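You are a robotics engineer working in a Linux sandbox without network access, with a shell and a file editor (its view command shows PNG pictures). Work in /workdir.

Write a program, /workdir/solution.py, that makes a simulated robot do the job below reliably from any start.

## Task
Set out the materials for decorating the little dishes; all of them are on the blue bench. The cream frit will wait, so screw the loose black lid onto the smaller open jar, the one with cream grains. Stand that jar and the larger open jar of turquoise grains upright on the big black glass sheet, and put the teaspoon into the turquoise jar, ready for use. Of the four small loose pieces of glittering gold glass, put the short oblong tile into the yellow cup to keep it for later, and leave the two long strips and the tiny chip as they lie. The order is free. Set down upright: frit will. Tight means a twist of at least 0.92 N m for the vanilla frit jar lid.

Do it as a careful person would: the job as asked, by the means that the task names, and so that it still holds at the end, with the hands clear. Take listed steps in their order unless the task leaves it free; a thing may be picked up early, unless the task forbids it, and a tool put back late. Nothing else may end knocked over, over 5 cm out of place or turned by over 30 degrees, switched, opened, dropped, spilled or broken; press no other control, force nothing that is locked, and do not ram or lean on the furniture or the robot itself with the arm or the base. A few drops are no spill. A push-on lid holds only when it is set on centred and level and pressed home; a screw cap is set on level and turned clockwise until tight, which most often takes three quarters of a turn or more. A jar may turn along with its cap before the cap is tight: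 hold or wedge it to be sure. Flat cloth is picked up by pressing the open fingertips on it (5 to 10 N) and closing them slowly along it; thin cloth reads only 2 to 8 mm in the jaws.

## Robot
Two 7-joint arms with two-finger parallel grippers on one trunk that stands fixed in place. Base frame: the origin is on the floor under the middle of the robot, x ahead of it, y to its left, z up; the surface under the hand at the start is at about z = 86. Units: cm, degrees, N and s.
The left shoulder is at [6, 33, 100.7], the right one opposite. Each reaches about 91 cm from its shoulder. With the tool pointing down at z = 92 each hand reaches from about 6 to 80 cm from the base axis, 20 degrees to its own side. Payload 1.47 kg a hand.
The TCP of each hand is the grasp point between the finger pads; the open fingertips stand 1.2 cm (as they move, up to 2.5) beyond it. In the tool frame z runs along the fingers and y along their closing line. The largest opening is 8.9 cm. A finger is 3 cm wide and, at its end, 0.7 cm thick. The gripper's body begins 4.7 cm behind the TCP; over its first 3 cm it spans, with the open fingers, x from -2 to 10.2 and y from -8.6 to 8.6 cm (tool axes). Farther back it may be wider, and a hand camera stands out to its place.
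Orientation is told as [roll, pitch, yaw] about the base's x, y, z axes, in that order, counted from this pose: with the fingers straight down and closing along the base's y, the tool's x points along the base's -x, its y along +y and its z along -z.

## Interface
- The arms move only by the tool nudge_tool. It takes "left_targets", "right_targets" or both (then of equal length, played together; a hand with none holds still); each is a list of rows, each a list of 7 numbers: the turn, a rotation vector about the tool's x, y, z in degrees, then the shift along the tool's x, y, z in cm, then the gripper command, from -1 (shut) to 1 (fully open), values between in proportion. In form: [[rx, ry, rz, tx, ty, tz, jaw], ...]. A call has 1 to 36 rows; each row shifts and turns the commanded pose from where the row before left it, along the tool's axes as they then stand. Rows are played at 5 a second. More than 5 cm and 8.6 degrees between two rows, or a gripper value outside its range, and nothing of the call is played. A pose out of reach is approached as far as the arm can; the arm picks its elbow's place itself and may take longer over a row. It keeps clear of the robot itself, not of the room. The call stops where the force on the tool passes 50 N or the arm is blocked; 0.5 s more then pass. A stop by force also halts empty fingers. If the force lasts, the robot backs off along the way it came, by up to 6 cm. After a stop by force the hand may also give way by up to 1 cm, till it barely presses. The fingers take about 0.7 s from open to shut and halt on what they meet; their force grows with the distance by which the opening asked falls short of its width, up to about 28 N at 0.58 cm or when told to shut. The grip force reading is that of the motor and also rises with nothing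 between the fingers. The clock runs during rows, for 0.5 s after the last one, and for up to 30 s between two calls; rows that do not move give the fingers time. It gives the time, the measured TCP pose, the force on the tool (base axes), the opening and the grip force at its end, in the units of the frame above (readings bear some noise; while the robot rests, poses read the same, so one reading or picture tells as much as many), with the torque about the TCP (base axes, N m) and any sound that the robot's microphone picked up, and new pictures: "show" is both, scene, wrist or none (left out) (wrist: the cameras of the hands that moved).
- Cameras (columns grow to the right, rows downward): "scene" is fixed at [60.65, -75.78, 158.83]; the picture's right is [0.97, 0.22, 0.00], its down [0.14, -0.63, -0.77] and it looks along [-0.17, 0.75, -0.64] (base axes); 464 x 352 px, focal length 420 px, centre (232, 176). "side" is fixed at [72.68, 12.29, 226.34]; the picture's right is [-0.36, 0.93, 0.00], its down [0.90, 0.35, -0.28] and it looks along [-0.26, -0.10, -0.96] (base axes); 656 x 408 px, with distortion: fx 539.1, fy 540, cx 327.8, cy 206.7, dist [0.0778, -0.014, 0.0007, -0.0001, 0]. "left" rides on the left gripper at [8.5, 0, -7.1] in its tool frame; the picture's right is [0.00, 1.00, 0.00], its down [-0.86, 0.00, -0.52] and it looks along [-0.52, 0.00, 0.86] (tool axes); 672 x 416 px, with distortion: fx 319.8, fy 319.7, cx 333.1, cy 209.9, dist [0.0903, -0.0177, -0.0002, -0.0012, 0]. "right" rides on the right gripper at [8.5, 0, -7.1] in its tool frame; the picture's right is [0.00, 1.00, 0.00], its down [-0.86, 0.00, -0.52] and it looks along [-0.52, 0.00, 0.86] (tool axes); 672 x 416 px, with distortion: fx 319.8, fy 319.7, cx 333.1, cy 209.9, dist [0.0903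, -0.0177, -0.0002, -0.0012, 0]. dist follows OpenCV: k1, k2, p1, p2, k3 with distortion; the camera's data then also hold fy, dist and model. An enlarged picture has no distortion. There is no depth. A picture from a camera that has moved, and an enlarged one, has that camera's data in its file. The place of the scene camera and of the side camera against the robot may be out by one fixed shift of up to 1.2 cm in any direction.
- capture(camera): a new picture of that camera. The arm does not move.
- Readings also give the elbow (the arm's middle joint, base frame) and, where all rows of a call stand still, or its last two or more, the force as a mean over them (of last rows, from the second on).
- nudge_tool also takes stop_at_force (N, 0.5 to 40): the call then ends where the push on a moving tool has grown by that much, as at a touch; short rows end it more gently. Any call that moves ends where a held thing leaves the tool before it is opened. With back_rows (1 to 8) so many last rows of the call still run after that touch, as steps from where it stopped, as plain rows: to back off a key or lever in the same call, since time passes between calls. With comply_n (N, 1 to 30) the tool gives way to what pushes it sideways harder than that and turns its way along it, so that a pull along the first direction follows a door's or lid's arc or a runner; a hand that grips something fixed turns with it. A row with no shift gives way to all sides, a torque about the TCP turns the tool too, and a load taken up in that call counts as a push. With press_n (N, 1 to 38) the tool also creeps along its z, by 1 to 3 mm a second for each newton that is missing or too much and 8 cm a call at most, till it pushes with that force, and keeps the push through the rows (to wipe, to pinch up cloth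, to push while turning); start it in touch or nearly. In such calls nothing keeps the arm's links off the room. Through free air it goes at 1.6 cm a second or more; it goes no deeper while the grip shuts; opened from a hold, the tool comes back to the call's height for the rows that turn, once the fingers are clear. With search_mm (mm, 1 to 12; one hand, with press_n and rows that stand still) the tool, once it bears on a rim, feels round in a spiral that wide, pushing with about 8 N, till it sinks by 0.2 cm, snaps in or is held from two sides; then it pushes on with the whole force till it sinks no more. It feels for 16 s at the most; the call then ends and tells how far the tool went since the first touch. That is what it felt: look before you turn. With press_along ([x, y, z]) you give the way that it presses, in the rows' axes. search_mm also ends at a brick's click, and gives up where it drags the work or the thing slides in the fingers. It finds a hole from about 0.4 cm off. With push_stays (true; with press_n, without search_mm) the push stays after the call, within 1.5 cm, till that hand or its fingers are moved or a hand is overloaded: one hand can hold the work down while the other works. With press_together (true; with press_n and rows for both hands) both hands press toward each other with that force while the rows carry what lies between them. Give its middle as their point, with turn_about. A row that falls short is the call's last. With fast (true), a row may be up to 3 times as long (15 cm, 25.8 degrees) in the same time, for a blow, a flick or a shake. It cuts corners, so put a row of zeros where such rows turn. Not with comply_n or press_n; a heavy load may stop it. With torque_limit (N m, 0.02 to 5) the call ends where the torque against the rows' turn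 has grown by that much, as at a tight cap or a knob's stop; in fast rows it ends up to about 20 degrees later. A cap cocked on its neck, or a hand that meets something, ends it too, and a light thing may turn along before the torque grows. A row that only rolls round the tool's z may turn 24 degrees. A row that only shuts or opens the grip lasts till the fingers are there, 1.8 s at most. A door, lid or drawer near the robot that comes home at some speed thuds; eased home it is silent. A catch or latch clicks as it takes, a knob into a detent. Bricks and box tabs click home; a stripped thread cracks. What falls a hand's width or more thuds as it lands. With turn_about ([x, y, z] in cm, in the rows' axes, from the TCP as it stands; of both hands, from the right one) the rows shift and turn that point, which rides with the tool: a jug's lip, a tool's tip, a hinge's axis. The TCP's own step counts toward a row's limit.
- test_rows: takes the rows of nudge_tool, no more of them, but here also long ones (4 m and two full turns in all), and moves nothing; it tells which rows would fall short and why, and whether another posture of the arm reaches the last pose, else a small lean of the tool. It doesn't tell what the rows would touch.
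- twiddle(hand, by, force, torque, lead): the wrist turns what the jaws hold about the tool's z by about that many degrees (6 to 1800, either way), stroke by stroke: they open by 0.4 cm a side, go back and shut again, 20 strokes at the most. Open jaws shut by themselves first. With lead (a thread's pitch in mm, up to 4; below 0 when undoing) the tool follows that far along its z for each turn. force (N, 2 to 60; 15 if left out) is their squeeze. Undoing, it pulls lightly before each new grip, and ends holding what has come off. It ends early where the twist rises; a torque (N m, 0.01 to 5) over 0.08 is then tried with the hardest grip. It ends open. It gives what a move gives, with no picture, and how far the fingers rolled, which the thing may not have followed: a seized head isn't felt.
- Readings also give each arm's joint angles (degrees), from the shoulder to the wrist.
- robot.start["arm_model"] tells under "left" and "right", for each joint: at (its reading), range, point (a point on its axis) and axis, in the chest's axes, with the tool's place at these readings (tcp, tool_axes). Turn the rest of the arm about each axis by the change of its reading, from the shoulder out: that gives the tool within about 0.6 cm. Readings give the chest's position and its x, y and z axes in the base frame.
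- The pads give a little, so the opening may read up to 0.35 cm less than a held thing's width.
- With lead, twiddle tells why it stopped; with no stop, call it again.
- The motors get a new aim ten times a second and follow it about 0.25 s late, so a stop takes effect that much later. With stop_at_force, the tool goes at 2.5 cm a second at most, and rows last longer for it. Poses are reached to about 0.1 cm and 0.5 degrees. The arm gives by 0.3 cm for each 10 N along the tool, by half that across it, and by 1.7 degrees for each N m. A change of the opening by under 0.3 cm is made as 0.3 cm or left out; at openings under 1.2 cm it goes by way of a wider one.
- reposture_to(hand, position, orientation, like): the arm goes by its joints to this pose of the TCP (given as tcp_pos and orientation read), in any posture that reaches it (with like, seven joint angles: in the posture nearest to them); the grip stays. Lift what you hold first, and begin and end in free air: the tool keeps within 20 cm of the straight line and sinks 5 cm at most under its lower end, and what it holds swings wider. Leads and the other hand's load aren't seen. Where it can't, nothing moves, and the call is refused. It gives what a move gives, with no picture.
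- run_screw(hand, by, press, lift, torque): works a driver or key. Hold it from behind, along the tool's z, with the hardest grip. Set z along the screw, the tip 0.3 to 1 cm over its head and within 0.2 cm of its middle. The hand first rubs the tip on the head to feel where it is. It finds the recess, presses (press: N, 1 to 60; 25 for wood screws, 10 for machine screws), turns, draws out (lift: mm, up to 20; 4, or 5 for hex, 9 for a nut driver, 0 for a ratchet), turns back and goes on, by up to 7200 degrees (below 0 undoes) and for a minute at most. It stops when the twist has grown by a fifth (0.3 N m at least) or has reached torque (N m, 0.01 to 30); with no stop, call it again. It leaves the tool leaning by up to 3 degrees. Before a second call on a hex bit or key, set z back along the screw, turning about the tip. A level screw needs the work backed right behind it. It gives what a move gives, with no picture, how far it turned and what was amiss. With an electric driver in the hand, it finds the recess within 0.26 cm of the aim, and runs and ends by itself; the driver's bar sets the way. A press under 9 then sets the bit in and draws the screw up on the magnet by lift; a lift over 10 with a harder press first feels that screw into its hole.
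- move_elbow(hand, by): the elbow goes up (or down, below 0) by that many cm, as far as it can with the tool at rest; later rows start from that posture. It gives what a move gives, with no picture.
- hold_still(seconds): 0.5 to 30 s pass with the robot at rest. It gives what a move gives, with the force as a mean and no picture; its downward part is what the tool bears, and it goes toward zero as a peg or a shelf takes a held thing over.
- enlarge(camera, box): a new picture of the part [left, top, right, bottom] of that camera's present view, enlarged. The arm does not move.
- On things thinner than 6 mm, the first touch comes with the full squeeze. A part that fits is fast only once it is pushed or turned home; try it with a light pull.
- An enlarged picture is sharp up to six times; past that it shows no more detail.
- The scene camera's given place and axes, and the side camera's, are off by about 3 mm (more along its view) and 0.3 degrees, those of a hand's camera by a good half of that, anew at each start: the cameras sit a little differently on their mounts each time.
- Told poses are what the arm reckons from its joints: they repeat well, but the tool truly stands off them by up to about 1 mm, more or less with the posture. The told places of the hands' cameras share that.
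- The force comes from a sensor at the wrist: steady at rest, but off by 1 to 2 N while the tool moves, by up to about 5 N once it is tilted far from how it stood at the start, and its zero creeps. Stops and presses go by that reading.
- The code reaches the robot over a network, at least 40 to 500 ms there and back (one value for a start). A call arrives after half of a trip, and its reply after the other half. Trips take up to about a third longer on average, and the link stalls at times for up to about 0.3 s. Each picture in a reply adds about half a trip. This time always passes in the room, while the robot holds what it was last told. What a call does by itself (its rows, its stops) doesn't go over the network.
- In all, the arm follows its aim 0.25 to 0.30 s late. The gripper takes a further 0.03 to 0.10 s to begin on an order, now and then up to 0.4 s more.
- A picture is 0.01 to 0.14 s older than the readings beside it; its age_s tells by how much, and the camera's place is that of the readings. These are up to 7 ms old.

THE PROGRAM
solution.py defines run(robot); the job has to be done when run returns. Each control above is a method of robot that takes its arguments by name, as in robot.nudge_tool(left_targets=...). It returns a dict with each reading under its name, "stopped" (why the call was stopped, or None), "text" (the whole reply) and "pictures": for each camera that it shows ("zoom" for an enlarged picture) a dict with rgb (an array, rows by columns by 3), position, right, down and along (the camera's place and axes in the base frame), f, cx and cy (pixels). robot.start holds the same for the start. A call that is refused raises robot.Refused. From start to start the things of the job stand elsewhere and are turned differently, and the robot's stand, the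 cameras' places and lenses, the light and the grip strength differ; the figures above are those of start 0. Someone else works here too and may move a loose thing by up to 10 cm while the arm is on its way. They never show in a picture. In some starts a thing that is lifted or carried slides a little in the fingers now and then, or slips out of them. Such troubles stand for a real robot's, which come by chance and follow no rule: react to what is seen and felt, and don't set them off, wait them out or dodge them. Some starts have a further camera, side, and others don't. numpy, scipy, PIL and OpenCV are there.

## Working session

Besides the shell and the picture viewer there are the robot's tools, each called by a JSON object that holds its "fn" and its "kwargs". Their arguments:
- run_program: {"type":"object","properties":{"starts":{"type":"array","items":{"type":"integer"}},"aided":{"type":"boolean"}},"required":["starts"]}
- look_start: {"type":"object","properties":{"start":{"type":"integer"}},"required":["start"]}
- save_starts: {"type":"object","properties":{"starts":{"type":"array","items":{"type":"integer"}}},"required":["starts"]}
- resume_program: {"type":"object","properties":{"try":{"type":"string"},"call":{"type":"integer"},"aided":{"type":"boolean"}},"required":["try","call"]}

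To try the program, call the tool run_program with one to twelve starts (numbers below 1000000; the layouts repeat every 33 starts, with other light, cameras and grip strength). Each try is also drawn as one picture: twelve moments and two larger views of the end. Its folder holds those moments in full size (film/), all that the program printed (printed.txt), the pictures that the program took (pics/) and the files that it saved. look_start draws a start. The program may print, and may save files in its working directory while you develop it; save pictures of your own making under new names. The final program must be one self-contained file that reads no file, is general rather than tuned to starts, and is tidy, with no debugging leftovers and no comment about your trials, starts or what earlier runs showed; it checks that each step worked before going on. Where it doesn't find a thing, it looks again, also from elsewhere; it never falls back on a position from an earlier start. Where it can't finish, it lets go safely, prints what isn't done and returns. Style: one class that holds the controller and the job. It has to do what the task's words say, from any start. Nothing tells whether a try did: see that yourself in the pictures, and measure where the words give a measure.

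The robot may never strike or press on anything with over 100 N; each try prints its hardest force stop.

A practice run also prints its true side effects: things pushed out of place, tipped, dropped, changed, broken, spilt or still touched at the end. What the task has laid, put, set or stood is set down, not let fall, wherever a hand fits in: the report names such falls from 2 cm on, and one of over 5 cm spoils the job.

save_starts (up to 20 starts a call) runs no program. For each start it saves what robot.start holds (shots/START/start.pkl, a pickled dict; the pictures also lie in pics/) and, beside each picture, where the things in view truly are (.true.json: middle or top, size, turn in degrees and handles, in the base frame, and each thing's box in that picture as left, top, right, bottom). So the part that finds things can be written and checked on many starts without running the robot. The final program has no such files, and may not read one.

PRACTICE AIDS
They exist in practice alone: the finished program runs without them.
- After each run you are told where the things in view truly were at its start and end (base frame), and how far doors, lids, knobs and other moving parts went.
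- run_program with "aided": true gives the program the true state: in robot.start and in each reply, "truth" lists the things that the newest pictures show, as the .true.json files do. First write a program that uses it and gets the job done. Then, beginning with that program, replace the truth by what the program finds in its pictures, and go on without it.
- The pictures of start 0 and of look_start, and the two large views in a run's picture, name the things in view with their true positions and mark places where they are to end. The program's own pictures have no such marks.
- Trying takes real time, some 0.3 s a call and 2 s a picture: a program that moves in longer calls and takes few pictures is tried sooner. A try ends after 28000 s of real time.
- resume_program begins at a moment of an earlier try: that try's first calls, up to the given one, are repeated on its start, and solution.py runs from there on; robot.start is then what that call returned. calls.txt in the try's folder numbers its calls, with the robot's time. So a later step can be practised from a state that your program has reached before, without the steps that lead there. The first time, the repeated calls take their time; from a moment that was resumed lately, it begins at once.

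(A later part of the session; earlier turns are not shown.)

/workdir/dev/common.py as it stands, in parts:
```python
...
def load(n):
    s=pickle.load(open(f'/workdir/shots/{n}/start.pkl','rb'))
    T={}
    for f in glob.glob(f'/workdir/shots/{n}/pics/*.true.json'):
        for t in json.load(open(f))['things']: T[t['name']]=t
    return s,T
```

```bash
cd /workdir && grep -v "find " runs/012_start1/log.txt | cut -c1-220 | sed -n 111,160p; cat runs/012_start1/printed.txt; cat runs/012_start26/printed.txt
```

```text
110 254.8 locate>sight>fly l n5 p=[35.08,3.92,105.31] o=[0.1,0.0,-15.1] F=[0.1,-0.2,0.1] M=[0.03,0.03,-0.01] w=7.96 g=0.0 q7=-142 
111 tighten_lid>locate>sight capture {'camera': 'left'} tile[38.4,39.7,86.5]/-127/0 cup[38.8,40.3,88.8]/88/0 van[34.9,3.6,90.5]/-146/0 tur[59.1,-15.1,91.8]/99/0 spn[60.3,-16.7,95.0]/129/72 lid[34.9,3.6,94.6]/153/0
112 263.3 park>to_viewpoint>fly l n36 p=[37.32,40.92,116.83] o=[-0.1,-0.3,-110.9] F=[0.1,0.1,0.3] M=[0.0,0.03,0.0] w=7.96 g=0.2 q7=64 
113 266.1 park>to_viewpoint>fly l n10 p=[37.89,50.05,119.74] o=[0.0,-0.2,-44.8] F=[0.2,-0.4,0.1] M=[0.08,0.04,-0.02] w=7.96 g=0.0 q7=112 
114 267.9 tighten_lid>set_jaws r n2 p=[38.03,-50.01,119.92] o=[0.3,0.0,45.1] F=[-0.2,0.4,0.1] M=[-0.05,-0.03,0.0] w=8.88 g=0.0 q7=118 
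115 273.4 tighten_lid>reposture r n0 p=[34.87,-1.14,117.01] o=[-1.8,85.1,-91.5] F=[0.3,0.0,-0.1] M=[0.0,0.01,0.04] w=8.88 g=0.0 q7=-112 
116 277.0 tighten_lid r n14 p=[34.97,-1.34,94.48] o=[1.9,84.7,-88.4] F=[0.2,0.0,-0.4] M=[0.04,0.0,0.02] w=8.88 g=0.0 q7=-153 
117 281.4 tighten_lid r n18 p=[34.98,3.65,91.41] o=[1.7,84.7,-88.6] F=[0.0,0.1,-0.1] M=[0.0,0.0,0.0] w=8.88 g=0.1 q7=-159 
118 283.0 tighten_lid>set_jaws r n2 p=[34.96,3.65,91.42] o=[2.4,84.8,-87.8] F=[-0.1,0.0,-0.1] M=[-0.01,0.0,-0.02] w=7.33 g=27.8 q7=-159 
119 283.9 tighten_lid r n1 p=[34.96,3.65,91.42] o=[2.4,84.8,-87.8] F=[0.0,0.0,-0.2] M=[0.0,0.0,0.0] w=7.33 g=27.5 q7=-159 
120 287.7 tighten_lid>fly l n15 p=[34.77,3.83,105.17] o=[0.1,0.3,-65.1] F=[0.3,-0.2,0.3] M=[0.03,0.06,-0.01] w=7.96 g=0.0 q7=154 
121 tighten_lid capture {'camera': 'left'} tile[38.4,39.7,86.5]/-127/0 cup[38.8,40.3,88.8]/88/0 van[35.0,3.7,90.5]/-146/0 tur[59.1,-15.1,91.8]/99/0 spn[60.3,-16.6,95.0]/130/72 lid[35.0,3.7,94.6]/153/0
122 290.7 tighten_lid l n9 p=[34.88,3.99,98.0] o=[0.0,0.0,-65.1] F=[0.2,-0.3,0.3] M=[0.06,0.04,-0.01] w=7.96 g=0.0 q7=154 
123 292.9 tighten_lid l n7 p=[34.91,3.97,95.47] o=[0.0,0.0,-65.1] F=[0.2,-0.3,0.4] M=[0.06,0.04,-0.01] w=7.96 g=0.0 q7=154 
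124 294.4 tighten_lid>twist_tight>set_jaws l n2 p=[34.9,3.96,95.52] o=[-0.1,0.0,-65.1] F=[-0.5,-0.1,0.7] M=[0.03,0.05,0.0] w=6.7 g=27.7 q7=154 
125 297.9 tighten_lid>twist_tight l n20 p=[34.96,3.97,95.48] o=[-0.2,0.0,-102.5] F=[0.0,0.9,0.6] M=[0.02,0.07,-0.36] w=6.7 g=27.8 q7=118 STOP stopped in row 14 (left hand): the torque grew by the amount asked; the comman
126 299.1 tighten_lid>twist_tight l n2 p=[35.0,3.97,95.46] o=[-0.1,0.0,-102.3] F=[0.2,0.8,0.2] M=[-0.07,0.02,-0.37] w=6.7 g=27.5 q7=118 
127 300.3 tighten_lid>twist_tight l n8 p=[35.01,3.98,95.46] o=[-0.2,0.0,-104.2] F=[-0.7,-0.1,0.6] M=[0.11,0.06,-0.24] w=6.7 g=27.7 q7=116 STOP stopped in row 3 (left hand): the torque grew by the amount asked; the comman
128 301.5 tighten_lid>twist_tight l n2 p=[35.03,3.98,95.46] o=[-0.2,-0.1,-104.2] F=[-0.2,-0.7,0.3] M=[0.18,0.03,-0.37] w=6.7 g=28.2 q7=116 
129 302.6 tighten_lid>twist_tight l n7 p=[35.05,3.99,95.46] o=[-0.2,-0.1,-106.1] F=[-0.9,0.4,1.0] M=[0.15,-0.01,-0.41] w=6.7 g=27.8 q7=114 STOP stopped in row 3 (left hand): the torque grew by the amount asked; the comma
130 303.8 tighten_lid>twist_tight l n2 p=[35.07,3.99,95.46] o=[-0.2,0.0,-106.0] F=[-0.4,0.1,0.3] M=[-0.09,0.0,-0.4] w=6.7 g=27.7 q7=114 
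131 304.8 tighten_lid>twist_tight l n1 p=[35.08,3.99,95.46] o=[-0.2,0.0,-106.4] F=[0.2,-0.2,0.2] M=[0.02,0.02,-0.29] w=6.7 g=27.8 q7=114 
132 306.2 twist_tight>release>set_jaws l n2 p=[35.08,3.99,95.46] o=[-0.2,-0.1,-106.4] F=[-0.1,-0.1,0.3] M=[0.03,0.01,-0.01] w=7.96 g=0.0 q7=114 
133 308.4 tighten_lid>twist_tight l n7 p=[35.0,3.91,95.67] o=[-0.2,-0.1,-64.9] F=[0.1,-0.3,0.3] M=[0.05,0.02,-0.02] w=7.96 g=0.1 q7=154 
134 309.7 tighten_lid>twist_tight>set_jaws l n2 p=[34.97,3.89,95.69] o=[-0.3,-0.1,-64.5] F=[-0.2,0.0,0.1] M=[0.02,0.08,0.0] w=6.59 g=27.5 q7=155 
135 310.8 tighten_lid>twist_tight l n20 p=[34.95,3.88,95.7] o=[-0.2,-0.1,-65.7] F=[-0.3,0.5,0.3] M=[-0.06,0.13,-0.17] w=6.59 g=27.3 q7=154 STOP stopped in row 2 (left hand): the torque grew by the amount asked; the comma
136 312.0 tighten_lid>twist_tight l n2 p=[34.99,3.87,95.7] o=[-0.2,-0.2,-65.7] F=[0.0,-0.7,0.3] M=[0.12,0.13,-0.37] w=6.59 g=27.5 q7=154 
137 313.2 tighten_lid>twist_tight l n20 p=[35.03,3.89,95.69] o=[-0.3,-0.1,-67.4] F=[-0.2,0.0,0.5] M=[0.03,0.11,-0.16] w=6.59 g=27.2 q7=152 STOP stopped in row 3 (left hand): the torque grew by the amount asked; the comma
138 314.4 tighten_lid>twist_tight l n2 p=[35.05,3.9,95.69] o=[-0.2,-0.2,-67.4] F=[-0.3,-0.1,0.2] M=[0.04,0.05,-0.13] w=6.59 g=27.5 q7=152 
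139 315.6 tighten_lid>twist_tight l n20 p=[35.05,3.89,95.68] o=[-0.2,-0.2,-68.5] F=[-0.3,0.1,0.4] M=[0.02,0.12,-0.01] w=6.59 g=27.4 q7=151 STOP stopped in row 3 (left hand): the torque grew by the amount asked; the comma
140 316.8 tighten_lid>twist_tight l n2 p=[35.07,3.89,95.69] o=[-0.2,-0.2,-68.5] F=[-0.3,-0.3,0.1] M=[0.04,0.06,-0.03] w=6.59 g=27.3 q7=151 
141 317.9 tighten_lid>twist_tight l n19 p=[35.11,3.88,95.71] o=[-0.1,-0.2,-69.4] F=[-0.3,0.1,0.4] M=[0.03,0.07,-0.04] w=6.59 g=27.8 q7=150 STOP stopped in row 2 (left hand): the torque grew by the amount asked; the comma
142 319.1 tighten_lid>twist_tight l n2 p=[35.12,3.88,95.71] o=[-0.1,-0.2,-69.4] F=[0.0,-0.1,0.1] M=[0.03,0.07,-0.06] w=6.59 g=27.9 q7=150 
143 320.2 tighten_lid>twist_tight l n19 p=[35.15,3.9,95.68] o=[-0.2,-0.2,-70.7] F=[0.0,0.2,0.6] M=[0.07,0.02,-0.38] w=6.59 g=27.7 q7=148 STOP stopped in row 3 (left hand): the torque grew by the amount asked; the command
144 321.4 tighten_lid>twist_tight l n2 p=[35.13,3.9,95.68] o=[-0.1,-0.2,-70.6] F=[0.1,-0.2,0.2] M=[0.05,0.06,-0.13] w=6.59 g=28.0 q7=149 
145 322.6 tighten_lid>twist_tight l n19 p=[35.19,3.92,95.68] o=[-0.2,-0.3,-71.9] F=[0.1,-0.1,0.2] M=[0.06,0.06,-0.03] w=6.59 g=27.4 q7=147 STOP stopped in row 3 (left hand): the torque grew by the amount asked; the comma
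146 323.9 tighten_lid>twist_tight l n2 p=[35.2,3.92,95.67] o=[-0.2,-0.3,-71.9] F=[0.0,-0.3,0.1] M=[0.06,0.07,-0.05] w=6.59 g=27.7 q7=147 
147 325.1 tighten_lid>twist_tight l n18 p=[35.3,3.93,95.67] o=[-0.3,-0.3,-72.6] F=[0.0,0.0,0.5] M=[0.05,0.04,-0.04] w=6.59 g=27.6 q7=146 STOP stopped in row 2 (left hand): the torque grew by the amount asked; the command
148 326.2 tighten_lid>twist_tight l n2 p=[35.29,3.92,95.67] o=[0.0,-0.2,-72.6] F=[0.4,-0.5,0.4] M=[-0.02,0.11,-0.03] w=6.59 g=27.9 q7=147 
149 327.3 tighten_lid>twist_tight l n18 p=[35.34,3.94,95.66] o=[-0.2,-0.3,-73.3] F=[-0.1,0.0,0.6] M=[0.06,0.03,-0.03] w=6.59 g=27.5 q7=146 STOP stopped in row 2 (left hand): the torque grew by the amount asked; the comma
150 328.5 tighten_lid>twist_tight l n2 p=[35.35,3.94,95.66] o=[-0.3,-0.3,-73.2] F=[0.0,-0.4,0.2] M=[0.06,0.05,-0.04] w=6.59 g=27.8 q7=146 
151 329.6 tighten_lid>twist_tight l n18 p=[35.37,3.95,95.72] o=[-0.2,-0.3,-74.2] F=[0.0,0.0,0.3] M=[0.08,0.05,-0.04] w=6.59 g=27.9 q7=145 STOP stopped in row 2 (left hand): the torque grew by the amount asked; the comman
152 330.8 tighten_lid>twist_tight l n2 p=[35.38,3.95,95.71] o=[-0.2,-0.3,-74.2] F=[-0.1,-0.3,0.1] M=[0.07,0.05,-0.06] w=6.59 g=28.0 q7=145 
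153 331.9 tighten_lid>twist_tight l n17 p=[35.42,3.95,95.72] o=[-0.1,-0.3,-75.0] F=[0.0,-0.1,0.3] M=[0.05,0.06,0.01] w=6.59 g=27.3 q7=144 STOP stopped in row 3 (left hand): the torque grew by the amount asked; the comman
154 333.1 tighten_lid>twist_tight l n2 p=[35.47,3.93,95.72] o=[-0.1,-0.3,-75.0] F=[0.0,-0.2,0.1] M=[0.04,0.07,-0.02] w=6.59 g=28.5 q7=144 
155 334.2 tighten_lid>twist_tight l n17 p=[35.51,3.94,95.72] o=[-0.2,-0.3,-75.9] F=[-0.2,0.0,0.3] M=[0.09,0.05,-0.03] w=6.59 g=27.6 q7=143 STOP stopped in row 2 (left hand): the torque grew by the amount asked; the comma
156 335.4 tighten_lid>twist_tight l n2 p=[35.52,3.94,95.71] o=[-0.2,-0.3,-75.9] F=[0.0,-0.3,0.1] M=[0.08,0.07,-0.04] w=6.59 g=27.6 q7=143 
157 336.5 tighten_lid>twist_tight l n17 p=[35.56,3.94,95.71] o=[-0.3,-0.4,-76.6] F=[0.2,-0.2,0.1] M=[0.07,0.04,0.03] w=6.59 g=27.3 q7=142 STOP stopped in row 3 (left hand): the torque grew by the amount asked; the comman
158 337.7 tighten_lid>twist_tight l n2 p=[35.55,3.93,95.71] o=[0.0,-0.3,-76.6] F=[0.5,-0.7,0.1] M=[0.01,0.07,0.04] w=6.59 g=27.1 q7=143 
159 338.8 tighten_lid>twist_tight l n17 p=[35.6,3.94,95.7] o=[-0.2,-0.3,-77.3] F=[-0.3,0.1,0.4] M=[0.07,0.04,0.01] w=6.59 g=27.6 q7=142 STOP stopped in row 2 (left hand): the torque grew by the amount asked; the commande
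Setback in stand_turquoise: the turquoise slipped out of the fingers
Setback in tighten_lid: the right hand fell short of its aim
Setback in tighten_lid: the right hand fell short of its aim
aborted
Setback in tighten_lid: the right hand fell short of its aim
Setback in tighten_lid: the right hand fell short of its aim
Setback in tighten_lid: the right hand fell short of its aim
aborted
```

```bash
cd /workdir && cat shots/1/pics/000_side.true.json 2>/dev/null | python3 -c "
import json,sys
d=json.load(sys.stdin)
for t in (d if isinstance(d,list) else d.get('things',d)): print(t)
" | cut -c1-300; ls shots/1 shots/1/pics
```

```text
{'name': 'dichroic glass tile', 'centre': [66.3, 13.7, 86.4], 'size': [2.8, 1.8, 0.3], 'yaw': -123.0, 'tilt': 0, 'foot_top_z': [86.3, 86.6], 'box': [334, 337, 347, 351]}
{'name': 'frit cup', 'centre': [38.6, 40.0, 88.8], 'size': [6.8, 6.6, 5.5], 'yaw': 88.0, 'tilt': 0, 'foot_top_z': [86.0, 91.5], 'box': [453, 246, 484, 275]}
{'name': 'vanilla frit jar', 'centre': [35.0, 3.8, 90.5], 'size': [7.4, 7.4, 9.0], 'yaw': -54.0, 'tilt': 0, 'foot_top_z': [86.0, 95.0], 'box': [320, 197, 348, 231]}
{'name': 'big black glass sheet', 'centre': [66.4, -0.7, 86.1], 'size': [40.1, 27.7, 0.3], 'yaw': -90.0, 'tilt': 0, 'foot_top_z': [86.0, 86.3], 'box': [205, 256, 373, 401]}
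{'name': 'turquoise frit jar', 'centre': [40.7, -19.1, 91.5], 'size': [8.0, 8.0, 11.0], 'yaw': 102.0, 'tilt': 0, 'foot_top_z': [86.0, 97.0], 'box': [228, 191, 263, 232]}
{'name': 'teaspoon', 'centre': [38.2, -33.1, 86.7], 'size': [14.0, 2.9, 1.4], 'yaw': 136.0, 'tilt': 0, 'foot_top_z': [86.0, 87.4], 'handles': [[39.6, -34.5, 86.7]], 'box': [180, 184, 227, 211]}
{'name': 'vanilla frit jar lid', 'centre': [41.0, 14.0, 86.8], 'size': [6.7, 6.6, 1.6], 'yaw': -90.0, 'tilt': 0, 'foot_top_z': [86.0, 87.6], 'box': [352, 235, 377, 260]}
shots/1:
pics
start.pkl

shots/1/pics:
000_left.json
000_left.png
000_left.true.json
000_right.json
000_right.png
000_right.true.json
000_scene.json
000_scene.png
000_scene.true.json
000_side.json
000_side.png
000_side.true.json
```

```bash
cd /workdir && cat runs/012_start1/calls.txt | sed -n 124,130p | cut -c1-400; grep -v "find " runs/011_start1/log.txt | cut -c1-200 | tail -45
```

```text
124 294.4 s nudge_tool
125 297.9 s nudge_tool
126 299.1 s nudge_tool
127 300.3 s nudge_tool
128 301.5 s nudge_tool
129 302.6 s nudge_tool
130 303.8 s nudge_tool
39 107.9 put_spoon>set_jaws r n2 p=[59.07,-15.39,105.26] o=[0.0,-0.2,-8.8] F=[0.3,0.1,0.1] M=[-0.01,0.04,0.01] w=2.85 g=0.1 q7=-159 
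40 111.0 locate>sight>fly r n11 p=[38.08,-33.32,99.95] o=[-0.2,0.0,-44.4] F=[0.0,0.0,0.2] M=[-0.01,0.0,0.01] w=2.85 g=0.0 q7=-118 
41 put_spoon>locate>sight capture {'camera': 'right'} tile[38.6,49.6,116.8]/-43/1 cup[38.1,50.0,119.0]/173/1 van[35.0,3.8,90.5]/-54/0 tur[59.0,-15.4,91.8]/101/0 spn[38.2,-33.1,86.7]/136/0 cup[76.5,-53
42 114.6 put_spoon r n10 p=[40.55,-35.5,90.35] o=[-0.1,29.7,-44.1] F=[0.3,0.0,0.1] M=[0.0,0.04,0.02] w=2.85 g=0.1 q7=-158 
43 117.7 put_spoon>touch_down r n15 p=[40.57,-35.48,88.91] o=[-0.1,29.7,-44.1] F=[0.5,-0.3,0.6] M=[0.01,0.06,0.02] w=2.81 g=0.0 q7=-161 STOP stopped in row 12 (right hand): the force on the tool chang
44 118.9 put_spoon>grasp>set_jaws r n2 p=[40.57,-35.47,88.91] o=[0.1,30.2,-44.0] F=[0.3,0.4,0.3] M=[-0.03,0.07,0.03] w=0.81 g=27.7 q7=-162 
45 119.9 put_spoon>grasp r n1 p=[40.58,-35.48,88.91] o=[0.1,30.2,-44.0] F=[0.3,0.4,0.3] M=[-0.01,0.05,0.02] w=0.81 g=27.9 q7=-162 
46 121.5 put_spoon r n5 p=[40.55,-35.54,91.85] o=[0.1,30.1,-44.0] F=[0.4,0.3,-0.3] M=[-0.03,0.08,0.04] w=0.0 g=21.6 q7=-157 STOP stopped in row 5 (right hand): the held thing left the tool; the comman
FREE HANDS
47 122.6 withdraw>release>set_jaws r n2 p=[40.56,-35.54,91.86] o=[0.0,30.1,-44.0] F=[0.3,0.2,-0.2] M=[-0.03,0.07,0.03] w=1.18 g=0.2 q7=-157 
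48 125.2 freed>free_hands>withdraw r n9 p=[40.56,-35.5,107.06] o=[0.1,30.1,-44.0] F=[0.3,0.0,-0.1] M=[0.0,0.06,0.02] w=1.18 g=0.0 q7=-143 
49 126.7 put_spoon>set_jaws r n2 p=[40.56,-35.5,107.05] o=[0.1,30.1,-44.0] F=[0.4,0.1,-0.1] M=[-0.01,0.07,0.03] w=2.81 g=0.0 q7=-143 
50 128.6 locate>sight>fly r n6 p=[38.01,-33.1,100.07] o=[0.1,0.1,-44.2] F=[0.1,0.0,0.1] M=[-0.01,0.0,0.0] w=2.81 g=0.0 q7=-117 
51 put_spoon>locate>sight capture {'camera': 'right'} tile[38.6,49.6,116.8]/-43/1 cup[38.1,50.0,119.0]/173/1 van[35.0,3.8,90.5]/-54/0 tur[59.0,-15.4,91.8]/101/0 spn[38.4,-33.4,86.7]/136/5
52 132.3 put_spoon r n10 p=[40.67,-35.79,90.4] o=[0.1,29.9,-44.6] F=[0.5,-0.1,-0.2] M=[0.03,0.08,0.02] w=2.81 g=0.1 q7=-160 
53 135.4 put_spoon>touch_down r n15 p=[40.67,-35.77,88.92] o=[0.1,29.9,-44.6] F=[0.2,-0.2,0.4] M=[0.02,0.06,0.0] w=2.81 g=0.3 q7=-162 STOP stopped in row 12 (right hand): the force on the tool changed
54 136.6 put_spoon>grasp>set_jaws r n2 p=[40.68,-35.77,88.94] o=[0.1,29.9,-44.6] F=[0.3,-0.3,0.8] M=[0.04,0.04,0.0] w=0.81 g=28.1 q7=-162 
55 137.5 put_spoon>grasp r n1 p=[40.67,-35.78,88.94] o=[0.1,29.9,-44.6] F=[0.4,-0.2,0.8] M=[0.02,0.03,-0.01] w=0.81 g=27.6 q7=-162 
56 139.3 put_spoon r n5 p=[40.66,-35.81,91.87] o=[0.1,29.9,-44.6] F=[0.1,-0.1,-0.2] M=[0.01,0.02,0.0] w=0.81 g=28.2 q7=-157 
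57 144.9 put_spoon>fly r n20 p=[59.04,-15.51,109.61] o=[-0.2,-49.7,-51.7] F=[-0.6,0.3,0.0] M=[-0.01,-0.05,0.03] w=0.81 g=27.8 q7=-81 
58 149.7 put_spoon>touch_down r n16 p=[59.0,-15.46,101.66] o=[-0.2,-49.7,-51.6] F=[-0.4,0.2,0.0] M=[0.0,-0.03,0.03] w=0.81 g=27.7 q7=-73 
59 153.7 put_spoon>touch_down r n23 p=[58.98,-15.45,98.91] o=[-0.1,-49.7,-51.8] F=[-0.8,0.2,0.4] M=[0.04,-0.05,0.06] w=0.81 g=28.0 q7=-70 STOP stopped in row 16 (right hand): the force on the tool cha
60 154.9 put_spoon>release>set_jaws r n2 p=[59.03,-15.49,98.93] o=[-0.1,-49.7,-51.7] F=[-0.3,0.0,0.1] M=[0.01,-0.03,0.03] w=1.59 g=0.0 q7=-70 
61 157.6 put_spoon r n10 p=[55.23,-10.7,104.15] o=[0.0,-49.7,-51.8] F=[-0.2,0.1,0.3] M=[0.03,-0.01,0.01] w=1.59 g=0.1 q7=-71 
62 159.2 put_spoon>withdraw r n4 p=[55.21,-10.65,107.04] o=[0.0,-49.7,-51.8] F=[-0.4,0.2,-0.2] M=[-0.03,-0.05,0.02] w=1.59 g=0.2 q7=-74 
63 167.2 park>to_viewpoint>fly r n36 p=[40.51,-44.42,118.28] o=[0.1,-7.0,82.9] F=[0.2,-0.2,0.0] M=[0.02,0.03,0.01] w=1.59 g=0.0 q7=88 
64 169.4 park>to_viewpoint>fly r n7 p=[38.08,-50.0,120.15] o=[-0.3,0.2,45.1] F=[0.4,-0.1,-0.1] M=[0.02,0.06,-0.01] w=1.59 g=0.0 q7=119 
65 175.4 start_lid>take_round>set_jaws l n2 p=[37.99,50.12,119.83] o=[0.0,-0.1,-45.2] F=[0.4,-0.2,0.1] M=[0.03,0.06,-0.02] w=2.26 g=0.0 q7=124 
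66 179.4 locate>sight>fly l n16 p=[40.96,13.94,97.5] o=[0.1,-0.2,-79.0] F=[0.4,-0.4,0.0] M=[0.05,0.07,0.0] w=2.29 g=0.0 q7=133 
67 take_round>locate>sight capture {'camera': 'left'} tile[41.2,13.2,94.4]/-77/1 cup[41.0,13.8,96.6]/139/1 van[35.0,3.8,90.5]/-54/0 tur[59.0,-15.4,91.8]/101/0 spn[60.3,-17.0,95.2]/131/72 lid[41.0,14.0
68 185.6 locate>sight>fly l n25 p=[40.93,14.53,97.52] o=[0.0,0.0,101.0] F=[0.2,-0.3,0.2] M=[0.04,0.03,-0.01] w=2.29 g=0.1 q7=-39 
69 take_round>locate>sight capture {'camera': 'left'} tile[40.7,15.2,94.4]/103/1 cup[40.9,14.6,96.6]/-41/1 van[35.0,3.8,90.5]/-54/0 tur[59.0,-15.4,91.8]/101/0 spn[60.3,-17.0,95.2]/131/72 lid[41.0,14.0
70 188.4 start_lid>take_round l n8 p=[41.09,14.03,91.27] o=[-0.2,0.3,101.2] F=[-3.2,1.5,11.2] M=[-0.08,-0.03,-0.02] w=2.33 g=0.0 q7=-41 
71 189.5 start_lid>take_round l n7 p=[41.07,14.09,91.26] o=[-0.2,0.4,101.2] F=[0.1,0.0,1.2] M=[0.06,0.05,0.0] w=2.33 g=0.0 q7=-41 STOP stopped in row 2 (left hand): the force on the tool changed by as
FREE HANDS
72 192.1 freed>free_hands>withdraw l n9 p=[41.03,14.05,107.02] o=[0.2,0.2,101.3] F=[0.5,0.3,-0.1] M=[-0.01,0.06,-0.01] w=2.33 g=0.0 q7=-39 
73 198.1 locate>sight>fly l n26 p=[41.03,14.09,97.51] o=[-0.3,0.3,-78.1] F=[0.1,-0.3,0.2] M=[0.05,0.03,-0.01] w=2.33 g=0.1 q7=134 
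74 take_round>locate>sight capture {'camera': 'left'} tile[41.2,13.4,94.3]/-76/0 cup[41.0,14.0,96.5]/140/0 van[35.0,3.8,90.5]/-54/0 tur[59.0,-15.4,91.8]/101/0 spn[60.3,-17.0,95.2]/131/72 lid[41.0,14.0
75 204.3 locate>sight>fly l n25 p=[41.05,14.06,97.46] o=[0.2,-0.4,101.8] F=[0.2,-0.3,0.0] M=[0.04,0.02,-0.02] w=2.37 g=0.0 q7=-40 
76 take_round>locate>sight capture {'camera': 'left'} tile[40.9,14.7,94.3]/104/1 cup[41.0,14.1,96.6]/-40/1 van[35.0,3.8,90.5]/-54/0 tur[59.0,-15.4,91.8]/101/0 spn[60.3,-17.0,95.2]/131/72 lid[41.0,14.0
77 207.7 start_lid>take_round l n8 p=[41.19,13.94,91.3] o=[-0.2,0.4,101.7] F=[-0.5,0.8,12.4] M=[-0.06,0.13,-0.01] w=2.37 g=0.0 q7=-42 
78 208.9 start_lid>take_round l n7 p=[41.15,14.03,91.31] o=[0.0,0.2,101.7] F=[0.2,-0.5,1.4] M=[-0.01,0.01,-0.01] w=2.37 g=0.1 q7=-42 STOP stopped in row 2 (left hand): the force on the tool changed by
FREE HANDS
79 212.0 freed>free_hands>withdraw l n9 p=[41.12,13.87,106.97] o=[0.0,-0.3,101.6] F=[0.2,-0.4,0.1] M=[0.05,0.04,0.0] w=2.37 g=0.1 q7=-40 
camera error {'left': array([ 0.37779977, -0.09172596]), 'right': array([-0.12407846, -0.06827926])}
```

```bash
cd /workdir && for r in runs/0*; do echo $r $(wc -l < $r/printed.txt) $(ls $r | grep -c log.txt); done; for r in 007 008 009 010; do echo == $r; tail -40 runs/${r}_start1/printed.txt | cut -c1-220; done
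```

```text
runs/003_start2 116 0
runs/004_start1 27 0
runs/005_start1 28 0
runs/006_start1 32 0
runs/007_start1 23 0
runs/008_start1 22 0
runs/009_start1 50 0
runs/010_start1 19 1
runs/011_start1 4 1
runs/012_start1 4 1
runs/012_start26 4 1
runs/012_start7 4 1
== 007
grip 8.87 t=122.9 right p=[58.45,-11.98,109.97] o=[0.1,-0.1,-90.2] F=[0.0,0.4,0.2] M=[-0.06,0.01,0.01] w=8.88 g=0.1 q=[36,20,-20,70,7,91,-72] stop=None
go [ 44.45 -26.63 104.  ] t=125.0 right p=[44.48,-26.68,103.97] o=[0.0,0.2,-133.7] F=[0.4,0.0,0.1] M=[-0.02,0.06,0.0] w=8.88 g=0.1 q=[36,-19,-23,123,-8,75,-30] stop=None
go [ 43.76 -27.35  91.  ] t=126.6 right p=[43.9,-27.41,90.99] o=[-0.2,-24.9,-133.8] F=[0.3,0.3,0.1] M=[-0.02,0.05,0.0] w=8.88 g=0.1 q=[36,5,-21,121,-11,77,-27] stop=None
go [ 38.2 -33.1 104. ] t=129.2 right p=[38.4,-33.12,104.04] o=[0.1,-0.3,-133.9] F=[0.4,-0.1,0.1] M=[0.01,0.05,-0.02] w=8.88 g=0.0 q=[32,-34,-25,132,-14,80,-32] stop=None
grip 2.5 t=131.4 right p=[38.33,-33.18,103.99] o=[-0.3,-0.2,-133.9] F=[0.1,-0.1,0.3] M=[0.02,0.02,0.0] w=2.44 g=0.0 q=[32,-34,-25,132,-14,80,-32] stop=None
go [ 40.74 -35.55 104.  ] t=134.6 right p=[40.83,-35.63,103.95] o=[-0.1,0.4,-43.7] F=[0.2,-0.1,0.0] M=[0.01,0.03,0.01] w=2.44 g=0.1 q=[54,-38,-44,128,-25,83,-116] stop=None
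go [ 40.74 -35.55  90.07] t=136.6 right p=[40.78,-35.64,90.1] o=[0.0,30.4,-44.0] F=[0.2,-0.4,-0.1] M=[0.04,0.04,-0.01] w=2.44 g=0.0 q=[85,-29,-92,125,-9,78,-134] stop=None
touch [ 40.74 -35.55  87.87] t=139.2 right p=[40.73,-35.53,88.91] o=[0.0,30.3,-44.0] F=[0.3,-0.4,0.4] M=[0.03,0.05,0.0] w=2.44 g=0.2 q=[86,-29,-94,126,-10,76,-134] stop=stopped in row 10 (right hand): the force on the to
    [('turquoise frit jar', [58.6, -12.0, 91.8], 103.0, 0, [86.3, 97.3]), ('teaspoon', [38.2, -33.1, 86.7], 136.0, 0, [86.0, 87.4])]
grip 0 t=141.1 right p=[40.73,-35.53,88.92] o=[0.0,30.3,-44.0] F=[0.4,-0.5,0.1] M=[0.05,0.07,0.0] w=0.81 g=27.6 q=[86,-29,-94,126,-10,76,-134] stop=None
    [('turquoise frit jar', [58.6, -12.0, 91.8], 103.0, 0, [86.3, 97.3]), ('teaspoon', [38.2, -33.1, 86.7], 136.0, 1, [86.0, 87.4])]
go [ 40.73 -35.53  91.91] t=143.7 right p=[40.76,-35.59,91.9] o=[0.1,30.0,-44.0] F=[0.2,-0.2,-0.4] M=[0.02,0.05,0.0] w=0.81 g=28.4 q=[81,-28,-88,124,-8,80,-133] stop=None
    [('turquoise frit jar', [58.6, -12.0, 91.8], 103.0, 0, [86.3, 97.3]), ('teaspoon', [38.2, -33.2, 89.7], 136.0, 1, [88.9, 90.4])]
go [ 42 -25 110] t=146.3 right p=[42.0,-24.97,109.96] o=[0.1,30.0,-44.0] F=[0.0,-0.3,-0.5] M=[0.04,0.02,-0.02] w=0.81 g=27.9 q=[84,-22,-71,102,5,101,-118] stop=None
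go [ 50 -20 115] t=149.2 right p=[49.99,-19.97,114.99] o=[0.3,-55.3,-40.3] F=[-0.4,0.1,-0.1] M=[0.01,-0.03,0.02] w=0.81 g=28.4 q=[66,-19,-21,121,-63,81,-81] stop=None
    [('turquoise frit jar', [58.6, -12.0, 91.8], 103.0, 0, [86.3, 97.3]), ('teaspoon', [51.4, -21.2, 111.3], 135.0, 86, [104.3, 118.3])]
tip in tool [ 8.17986928e+00 -6.00045391e-15  6.88397460e+00]
go [ 57.77 -11.39 109.65] t=152.0 right p=[57.73,-11.31,109.63] o=[0.3,-55.1,-40.2] F=[-0.4,0.0,0.0] M=[0.02,-0.03,0.03] w=0.81 g=28.4 q=[64,6,-24,105,-56,70,-79] stop=None
    [('turquoise frit jar', [58.6, -12.0, 91.8], 103.0, 0, [86.3, 97.3]), ('teaspoon', [59.2, -12.6, 106.1], 139.0, 86, [99.1, 113.1])]
touch [ 57.77 -11.39 105.65] t=155.4 right p=[57.72,-11.28,105.65] o=[0.2,-55.1,-40.1] F=[-0.4,0.1,0.0] M=[0.01,-0.02,0.02] w=0.81 g=27.2 q=[63,8,-24,108,-58,66,-74] stop=None
    [('turquoise frit jar', [58.6, -12.0, 91.8], 103.0, 0, [86.3, 97.3]), ('teaspoon', [59.2, -12.6, 102.1], 139.0, 86, [95.1, 109.1])]
touch [ 57.77 -11.39  96.65] t=164.0 right p=[57.63,-11.2,98.76] o=[0.3,-55.1,-40.1] F=[-0.5,0.2,1.1] M=[0.03,-0.01,0.03] w=0.81 g=27.5 q=[66,12,-27,114,-59,60,-67] stop=stopped in row 36 (right hand): the force on the t
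    [('turquoise frit jar', [58.6, -12.0, 91.8], 103.0, 0, [86.3, 97.3]), ('teaspoon', [59.1, -12.5, 95.2], 139.0, 86, [88.2, 102.2])]
== 008
go [ 58.14 -11.61 101.  ] t=166.7 right p=[58.22,-11.74,101.07] o=[-0.1,-42.0,-39.8] F=[0.0,0.2,0.2] M=[0.01,0.02,-0.01] w=0.81 g=28.0 q=[60,10,-27,109,-44,58,-83] stop=None
touch [ 58.26 -11.71  96.  ] t=170.4 right p=[58.24,-11.76,98.61] o=[-0.2,-42.0,-39.8] F=[-0.5,0.1,0.9] M=[0.04,0.01,0.03] w=0.81 g=28.2 q=[60,11,-26,111,-44,56,-81] stop=stopped in row 14 (right hand): the force on the 
    [('turquoise frit jar', [58.6, -12.0, 91.8], 103.0, 0, [86.3, 97.3]), ('teaspoon', [59.0, -12.5, 94.6], 140.0, 72, [87.8, 101.5])]
grip 1.6 t=172.1 right p=[58.25,-11.76,98.62] o=[-0.2,-42.0,-39.8] F=[-0.2,-0.2,0.1] M=[0.02,-0.03,0.04] w=1.59 g=0.1 q=[60,11,-26,111,-44,56,-81] stop=None
    [('turquoise frit jar', [58.6, -12.0, 91.8], 103.0, 0, [86.3, 97.3]), ('teaspoon', [59.5, -12.9, 94.6], 140.0, 65, [88.0, 101.3])]
go [ 54.14  -8.32 104.56] t=174.8 right p=[54.12,-8.39,104.59] o=[-0.1,-41.9,-39.8] F=[-0.1,-0.1,0.0] M=[0.01,-0.02,0.01] w=1.59 g=0.0 q=[64,6,-22,107,-43,68,-82] stop=None
    [('turquoise frit jar', [58.6, -12.0, 91.8], 103.0, 0, [86.3, 97.3]), ('teaspoon', [59.5, -12.9, 94.6], 140.0, 65, [88.0, 101.3])]
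go [ 45 -20 110] t=177.7 right p=[44.98,-20.1,110.05] o=[0.4,0.1,-89.8] F=[0.0,-0.1,-0.1] M=[0.01,0.01,0.01] w=8.88 g=0.1 q=[54,-16,-30,109,-8,84,-65] stop=None
    [('turquoise frit jar', [58.6, -12.0, 91.8], 103.0, 0, [86.3, 97.3]), ('teaspoon', [59.5, -12.9, 94.6], 140.0, 65, [88.0, 101.3])]
go [ 42 -12  99] t=181.0 right p=[42.06,-12.08,98.99] o=[0.2,69.9,-89.7] F=[0.1,-0.3,-0.2] M=[0.01,0.0,0.02] w=8.88 g=0.1 q=[81,-44,-73,147,43,42,-113] stop=None
go [ 42 -12  95] t=183.4 right p=[42.02,-12.03,94.96] o=[0.4,69.9,-89.7] F=[0.2,-0.4,-0.2] M=[0.04,0.01,0.03] w=8.88 g=0.0 q=[87,-44,-81,148,44,39,-119] stop=None
touch20 [ 42 -12  88] t=189.1 right p=[42.09,-12.03,88.32] o=[0.4,69.7,-89.7] F=[0.2,-0.3,-0.2] M=[0.03,0.01,0.05] w=8.88 g=0.1 q=[99,-48,-96,148,43,32,-128] stop=stopped in row 24 (right hand): the force on the tool cha
go [ 42 -12  99] t=191.0 right p=[42.05,-12.15,99.07] o=[0.1,80.0,-89.9] F=[0.5,-0.6,-0.3] M=[0.03,0.01,0.07] w=8.88 g=0.1 q=[86,-52,-81,148,45,42,-120] stop=None
go [ 42 -12  95] t=193.4 right p=[41.97,-12.06,95.09] o=[0.2,80.2,-89.7] F=[0.1,-0.2,-0.2] M=[0.01,0.0,0.03] w=8.88 g=0.0 q=[91,-53,-89,148,46,40,-126] stop=None
touch10 [ 42 -12  88] t=197.9 right p=[41.94,-12.06,90.04] o=[0.1,80.1,-89.8] F=[0.3,0.0,-0.2] M=[0.01,0.0,0.05] w=8.88 g=0.0 q=[97,-57,-99,148,43,37,-132] stop=stopped in row 19 (right hand): the force on the tool chang
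go [ 42 -12  99] t=199.4 right p=[41.96,-12.02,99.07] o=[0.4,85.1,-89.8] F=[0.3,-0.2,0.1] M=[-0.03,0.0,0.05] w=8.88 g=0.1 q=[88,-57,-85,148,46,41,-124] stop=None
go [ 42 -12  95] t=201.8 right p=[42.01,-11.98,94.94] o=[0.3,85.3,-89.9] F=[0.3,-0.1,-0.1] M=[-0.01,0.0,0.04] w=8.88 g=0.1 q=[92,-58,-93,148,46,40,-130] stop=None
touch5 [ 42 -12  88] t=205.8 right p=[42.03,-11.95,90.81] o=[0.3,85.2,-89.9] F=[0.0,-0.1,-0.1] M=[0.0,0.0,0.0] w=8.88 g=0.0 q=[97,-61,-101,147,44,38,-134] stop=stopped in row 17 (right hand): the force on the tool change
go [ 42 -12  99] t=207.2 right p=[42.02,-12.03,99.0] o=[-48.4,89.8,-138.4] F=[0.3,-0.6,-0.4] M=[0.02,0.0,0.04] w=8.88 g=0.0 q=[89,-60,-88,148,47,42,-127] stop=None
go [ 42 -12  95] t=209.6 right p=[42.0,-11.94,94.99] o=[-91.3,89.9,178.7] F=[0.1,-0.3,-0.1] M=[-0.01,0.0,0.03] w=8.88 g=0.1 q=[94,-62,-96,147,46,42,-132] stop=None
touch0 [ 42 -12  88] t=213.2 right p=[41.98,-11.93,91.5] o=[-49.2,89.8,-139.2] F=[0.2,-0.5,0.4] M=[-0.04,-0.01,0.02] w=8.88 g=0.0 q=[97,-64,-102,146,44,40,-136] stop=stopped in row 14 (right hand): the force on the tool 
go [ 42 -12  99] t=214.9 right p=[42.02,-12.12,99.0] o=[-43.7,89.8,-133.7] F=[0.2,-0.3,0.1] M=[-0.03,-0.01,0.04] w=8.88 g=0.1 q=[89,-60,-88,148,47,42,-126] stop=None
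== 009
grip 0 t=184.3 right p=[35.55,3.24,91.36] o=[0.1,85.0,-90.1] F=[0.0,-0.3,-0.2] M=[0.01,0.0,0.01] w=7.33 g=28.2 q=[52,8,-27,150,113,79,-158] stop=None
go [ 40  20 110] t=187.5 left p=[40.01,20.0,109.95] o=[-0.1,-0.2,-169.7] F=[0.4,-0.1,0.5] M=[0.02,0.07,0.0] w=8.88 g=0.0 q=[38,-22,-13,116,-5,86,36] stop=None
go [ 35.6  10.  108. ] t=190.9 left p=[35.57,9.91,108.02] o=[-0.1,0.2,-69.7] F=[0.1,-0.2,0.6] M=[0.03,0.04,-0.01] w=8.88 g=0.0 q=[26,-20,10,118,3,82,145] stop=None
go [ 35.6   3.2 106. ] t=192.1 left p=[35.51,3.11,106.03] o=[-0.1,0.2,-69.9] F=[0.4,-0.2,0.4] M=[0.02,0.05,-0.01] w=8.88 g=0.1 q=[28,-12,16,114,3,78,153] stop=None
grip 8 t=193.3 left p=[35.51,3.16,106.01] o=[-0.1,0.1,-69.9] F=[0.3,-0.1,0.3] M=[0.01,0.04,0.0] w=7.99 g=0.0 q=[28,-12,16,114,3,78,152] stop=None
go [35.6  3.2 95.7] t=198.2 left p=[35.54,3.15,95.67] o=[-0.1,0.2,-69.9] F=[0.2,-0.3,0.3] M=[0.05,0.03,0.0] w=7.99 g=0.1 q=[28,-9,17,128,3,61,153] stop=None
grip 0 t=200.4 left p=[35.59,3.15,95.72] o=[0.1,0.1,-69.9] F=[0.1,-0.2,0.5] M=[0.05,0.0,-0.01] w=6.62 g=28.0 q=[28,-9,17,128,3,61,153] stop=None
    [('vanilla frit jar', [35.6, 3.2, 90.5], 95.0, 0, [86.0, 95.0]), ('vanilla frit jar lid', [35.6, 3.2, 94.6], 153.0, 0, [93.8, 95.4])]
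turn t=202.5 left p=[35.61,3.16,95.71] o=[0.1,0.1,-72.2] F=[-0.1,-0.1,0.4] M=[-0.08,-0.01,0.44] w=6.62 g=27.6 q=[28,-9,17,128,3,61,151] stop=None
      R [0.17, 0.07, -0.41] [0.0, 0.2, -0.2] 7.33
turn t=204.3 left p=[35.62,3.14,95.71] o=[0.1,0.1,-75.1] F=[0.4,-1.8,0.3] M=[-0.04,0.02,0.58] w=6.62 g=27.8 q=[28,-9,17,128,3,61,148] stop=None
      R [0.1, -0.06, -0.62] [-0.4, 0.6, 1.2] 7.33
turn t=206.1 left p=[35.62,3.14,95.71] o=[0.1,0.0,-77.7] F=[0.4,-1.8,0.3] M=[0.01,0.05,0.73] w=6.62 g=27.9 q=[28,-9,16,128,3,61,145] stop=None
      R [0.01, -0.03, -0.73] [0.0, 0.9, 1.8] 7.33
    [('vanilla frit jar', [35.6, 3.2, 90.5], 94.0, 0, [86.0, 95.0]), ('vanilla frit jar lid', [35.6, 3.2, 94.6], 145.0, 0, [93.8, 95.4])]
turn t=208.2 left p=[35.62,3.14,95.71] o=[0.1,0.0,-80.3] F=[-0.2,-1.0,0.4] M=[-0.09,0.02,0.93] w=6.62 g=27.9 q=[28,-9,16,128,3,61,143] stop=None
      R [0.14, 0.03, -0.89] [0.2, 0.7, 0.9] 7.33
turn t=209.9 left p=[35.62,3.14,95.7] o=[0.1,-0.1,-82.9] F=[0.0,-1.5,0.3] M=[-0.01,0.05,1.09] w=6.62 g=27.1 q=[28,-9,16,128,3,60,140] stop=None
      R [0.05, -0.03, -1.08] [0.0, 1.4, 2.1] 7.33
turn t=211.7 left p=[35.62,3.17,95.7] o=[0.1,-0.2,-85.9] F=[-0.5,-0.9,0.4] M=[0.01,-0.02,1.24] w=6.62 g=27.9 q=[28,-9,16,128,3,60,137] stop=None
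      R [0.01, 0.02, -1.2] [0.7, 1.4, 1.0] 7.33
    [('vanilla frit jar', [35.6, 3.2, 90.5], 93.0, 0, [86.0, 95.0]), ('vanilla frit jar lid', [35.6, 3.2, 94.6], 138.0, 0, [93.8, 95.4])]
turn t=213.8 left p=[35.58,3.19,95.71] o=[0.1,-0.2,-89.2] F=[1.7,0.9,0.6] M=[0.07,0.07,0.97] w=6.59 g=26.2 q=[29,-9,16,128,3,60,134] stop=None
      R [-0.02, -0.08, -0.96] [-0.6, -0.4, 2.3] 7.33
turn t=215.6 left p=[35.64,3.2,95.74] o=[0.1,-0.2,-91.7] F=[0.4,0.2,0.4] M=[0.0,-0.01,1.31] w=6.59 g=26.3 q=[29,-9,16,128,3,60,131] stop=None
      R [0.08, 0.01, -1.28] [-0.8, 0.1, 1.5] 7.33
turn t=217.4 left p=[35.61,3.29,95.73] o=[0.1,-0.1,-94.3] F=[2.6,1.0,0.3] M=[0.05,0.0,1.38] w=6.55 g=26.0 q=[29,-9,15,128,3,60,128] stop=None
      R [0.0, -0.05, -1.36] [-1.4, -0.7, 2.7] 7.33
    [('vanilla frit jar', [35.6, 3.1, 90.5], 93.0, 0, [86.0, 95.0]), ('vanilla frit jar lid', [35.6, 3.1, 94.6], 135.0, 0, [93.8, 95.4])]
turn t=219.5 left p=[35.62,3.2,95.73] o=[0.1,-0.2,-97.6] F=[1.4,-0.6,0.2] M=[0.0,0.06,1.38] w=6.55 g=25.4 q=[29,-9,15,128,3,60,125] stop=None
      R [-0.02, -0.02, -1.36] [-1.3, -0.3, 2.7] 7.33
turn t=221.2 left p=[35.64,3.16,95.73] o=[0.1,0.0,-100.6] F=[2.4,-0.3,0.4] M=[-0.01,-0.01,1.27] w=6.55 g=25.2 q=[29,-9,15,128,3,60,122] stop=None
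      R [-0.07, -0.05, -1.25] [-0.8, 0.6, 1.8] 7.36
turn t=223.1 left p=[35.58,3.15,95.73] o=[0.1,-0.2,-103.7] F=[1.8,-2.6,0.4] M=[0.02,0.08,1.2] w=6.55 g=24.9 q=[30,-9,15,128,3,60,119] stop=None
      R [-0.08, -0.07, -1.17] [-1.7, 1.7, 1.3] 7.33
    [('vanilla frit jar', [35.5, 2.9, 90.5], 86.0, 0, [86.0, 95.0]), ('vanilla frit jar lid', [35.5, 2.9, 94.6], 127.0, 0, [93.8, 95.4])]
turn t=225.2 left p=[35.57,3.13,95.75] o=[0.2,-0.3,-107.6] F=[2.1,-2.3,0.3] M=[-0.06,0.04,0.89] w=6.55 g=25.9 q=[30,-9,15,128,3,60,115] stop=None
      R [-0.05, -0.03, -0.86] [-2.1, 1.8, 0.8] 7.29
turn t=226.9 left p=[35.57,3.05,95.74] o=[0.2,-0.1,-110.4] F=[1.3,-2.9,0.2] M=[-0.06,0.01,0.87] w=6.55 g=25.5 q=[30,-9,15,128,3,60,113] stop=None
      R [-0.07, 0.0, -0.86] [-1.3, 3.2, 0.1] 7.33
== 010
Setback in keep_tile: the left hand fell short of its aim
Setback in keep_tile: the left hand fell short of its aim
Setback in keep_tile: the left hand fell short of its aim
Setback in stand_turquoise: the place of the turquoise could not be confirmed
Setback in stand_turquoise: the place of the turquoise could not be confirmed
Setback in stand_turquoise: the place of the turquoise could not be confirmed
Setback in start_lid: the place of the lid could not be confirmed
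Setback in start_lid: the place of the lid could not be confirmed
Setback in start_lid: the place of the lid could not be confirmed
Setback in keep_tile: the left hand fell short of its aim
Setback in keep_tile: the left hand fell short of its aim
Setback in keep_tile: the left hand fell short of its aim
Setback in stand_turquoise: the left hand fell short of its aim
Setback in stand_turquoise: the left hand fell short of its aim
Setback in stand_turquoise: the left hand fell short of its aim
Setback in start_lid: the place of the lid could not be confirmed
Setback in start_lid: the place of the lid could not be confirmed
Setback in start_lid: the place of the lid could not be confirmed
Not done: the tile is not in the cup; the turquoise jar is not on the sheet; the spoon is not in the turquoise jar; the lid is not on its jar; the lid is not tight; the cream jar is not on the sheet.
```

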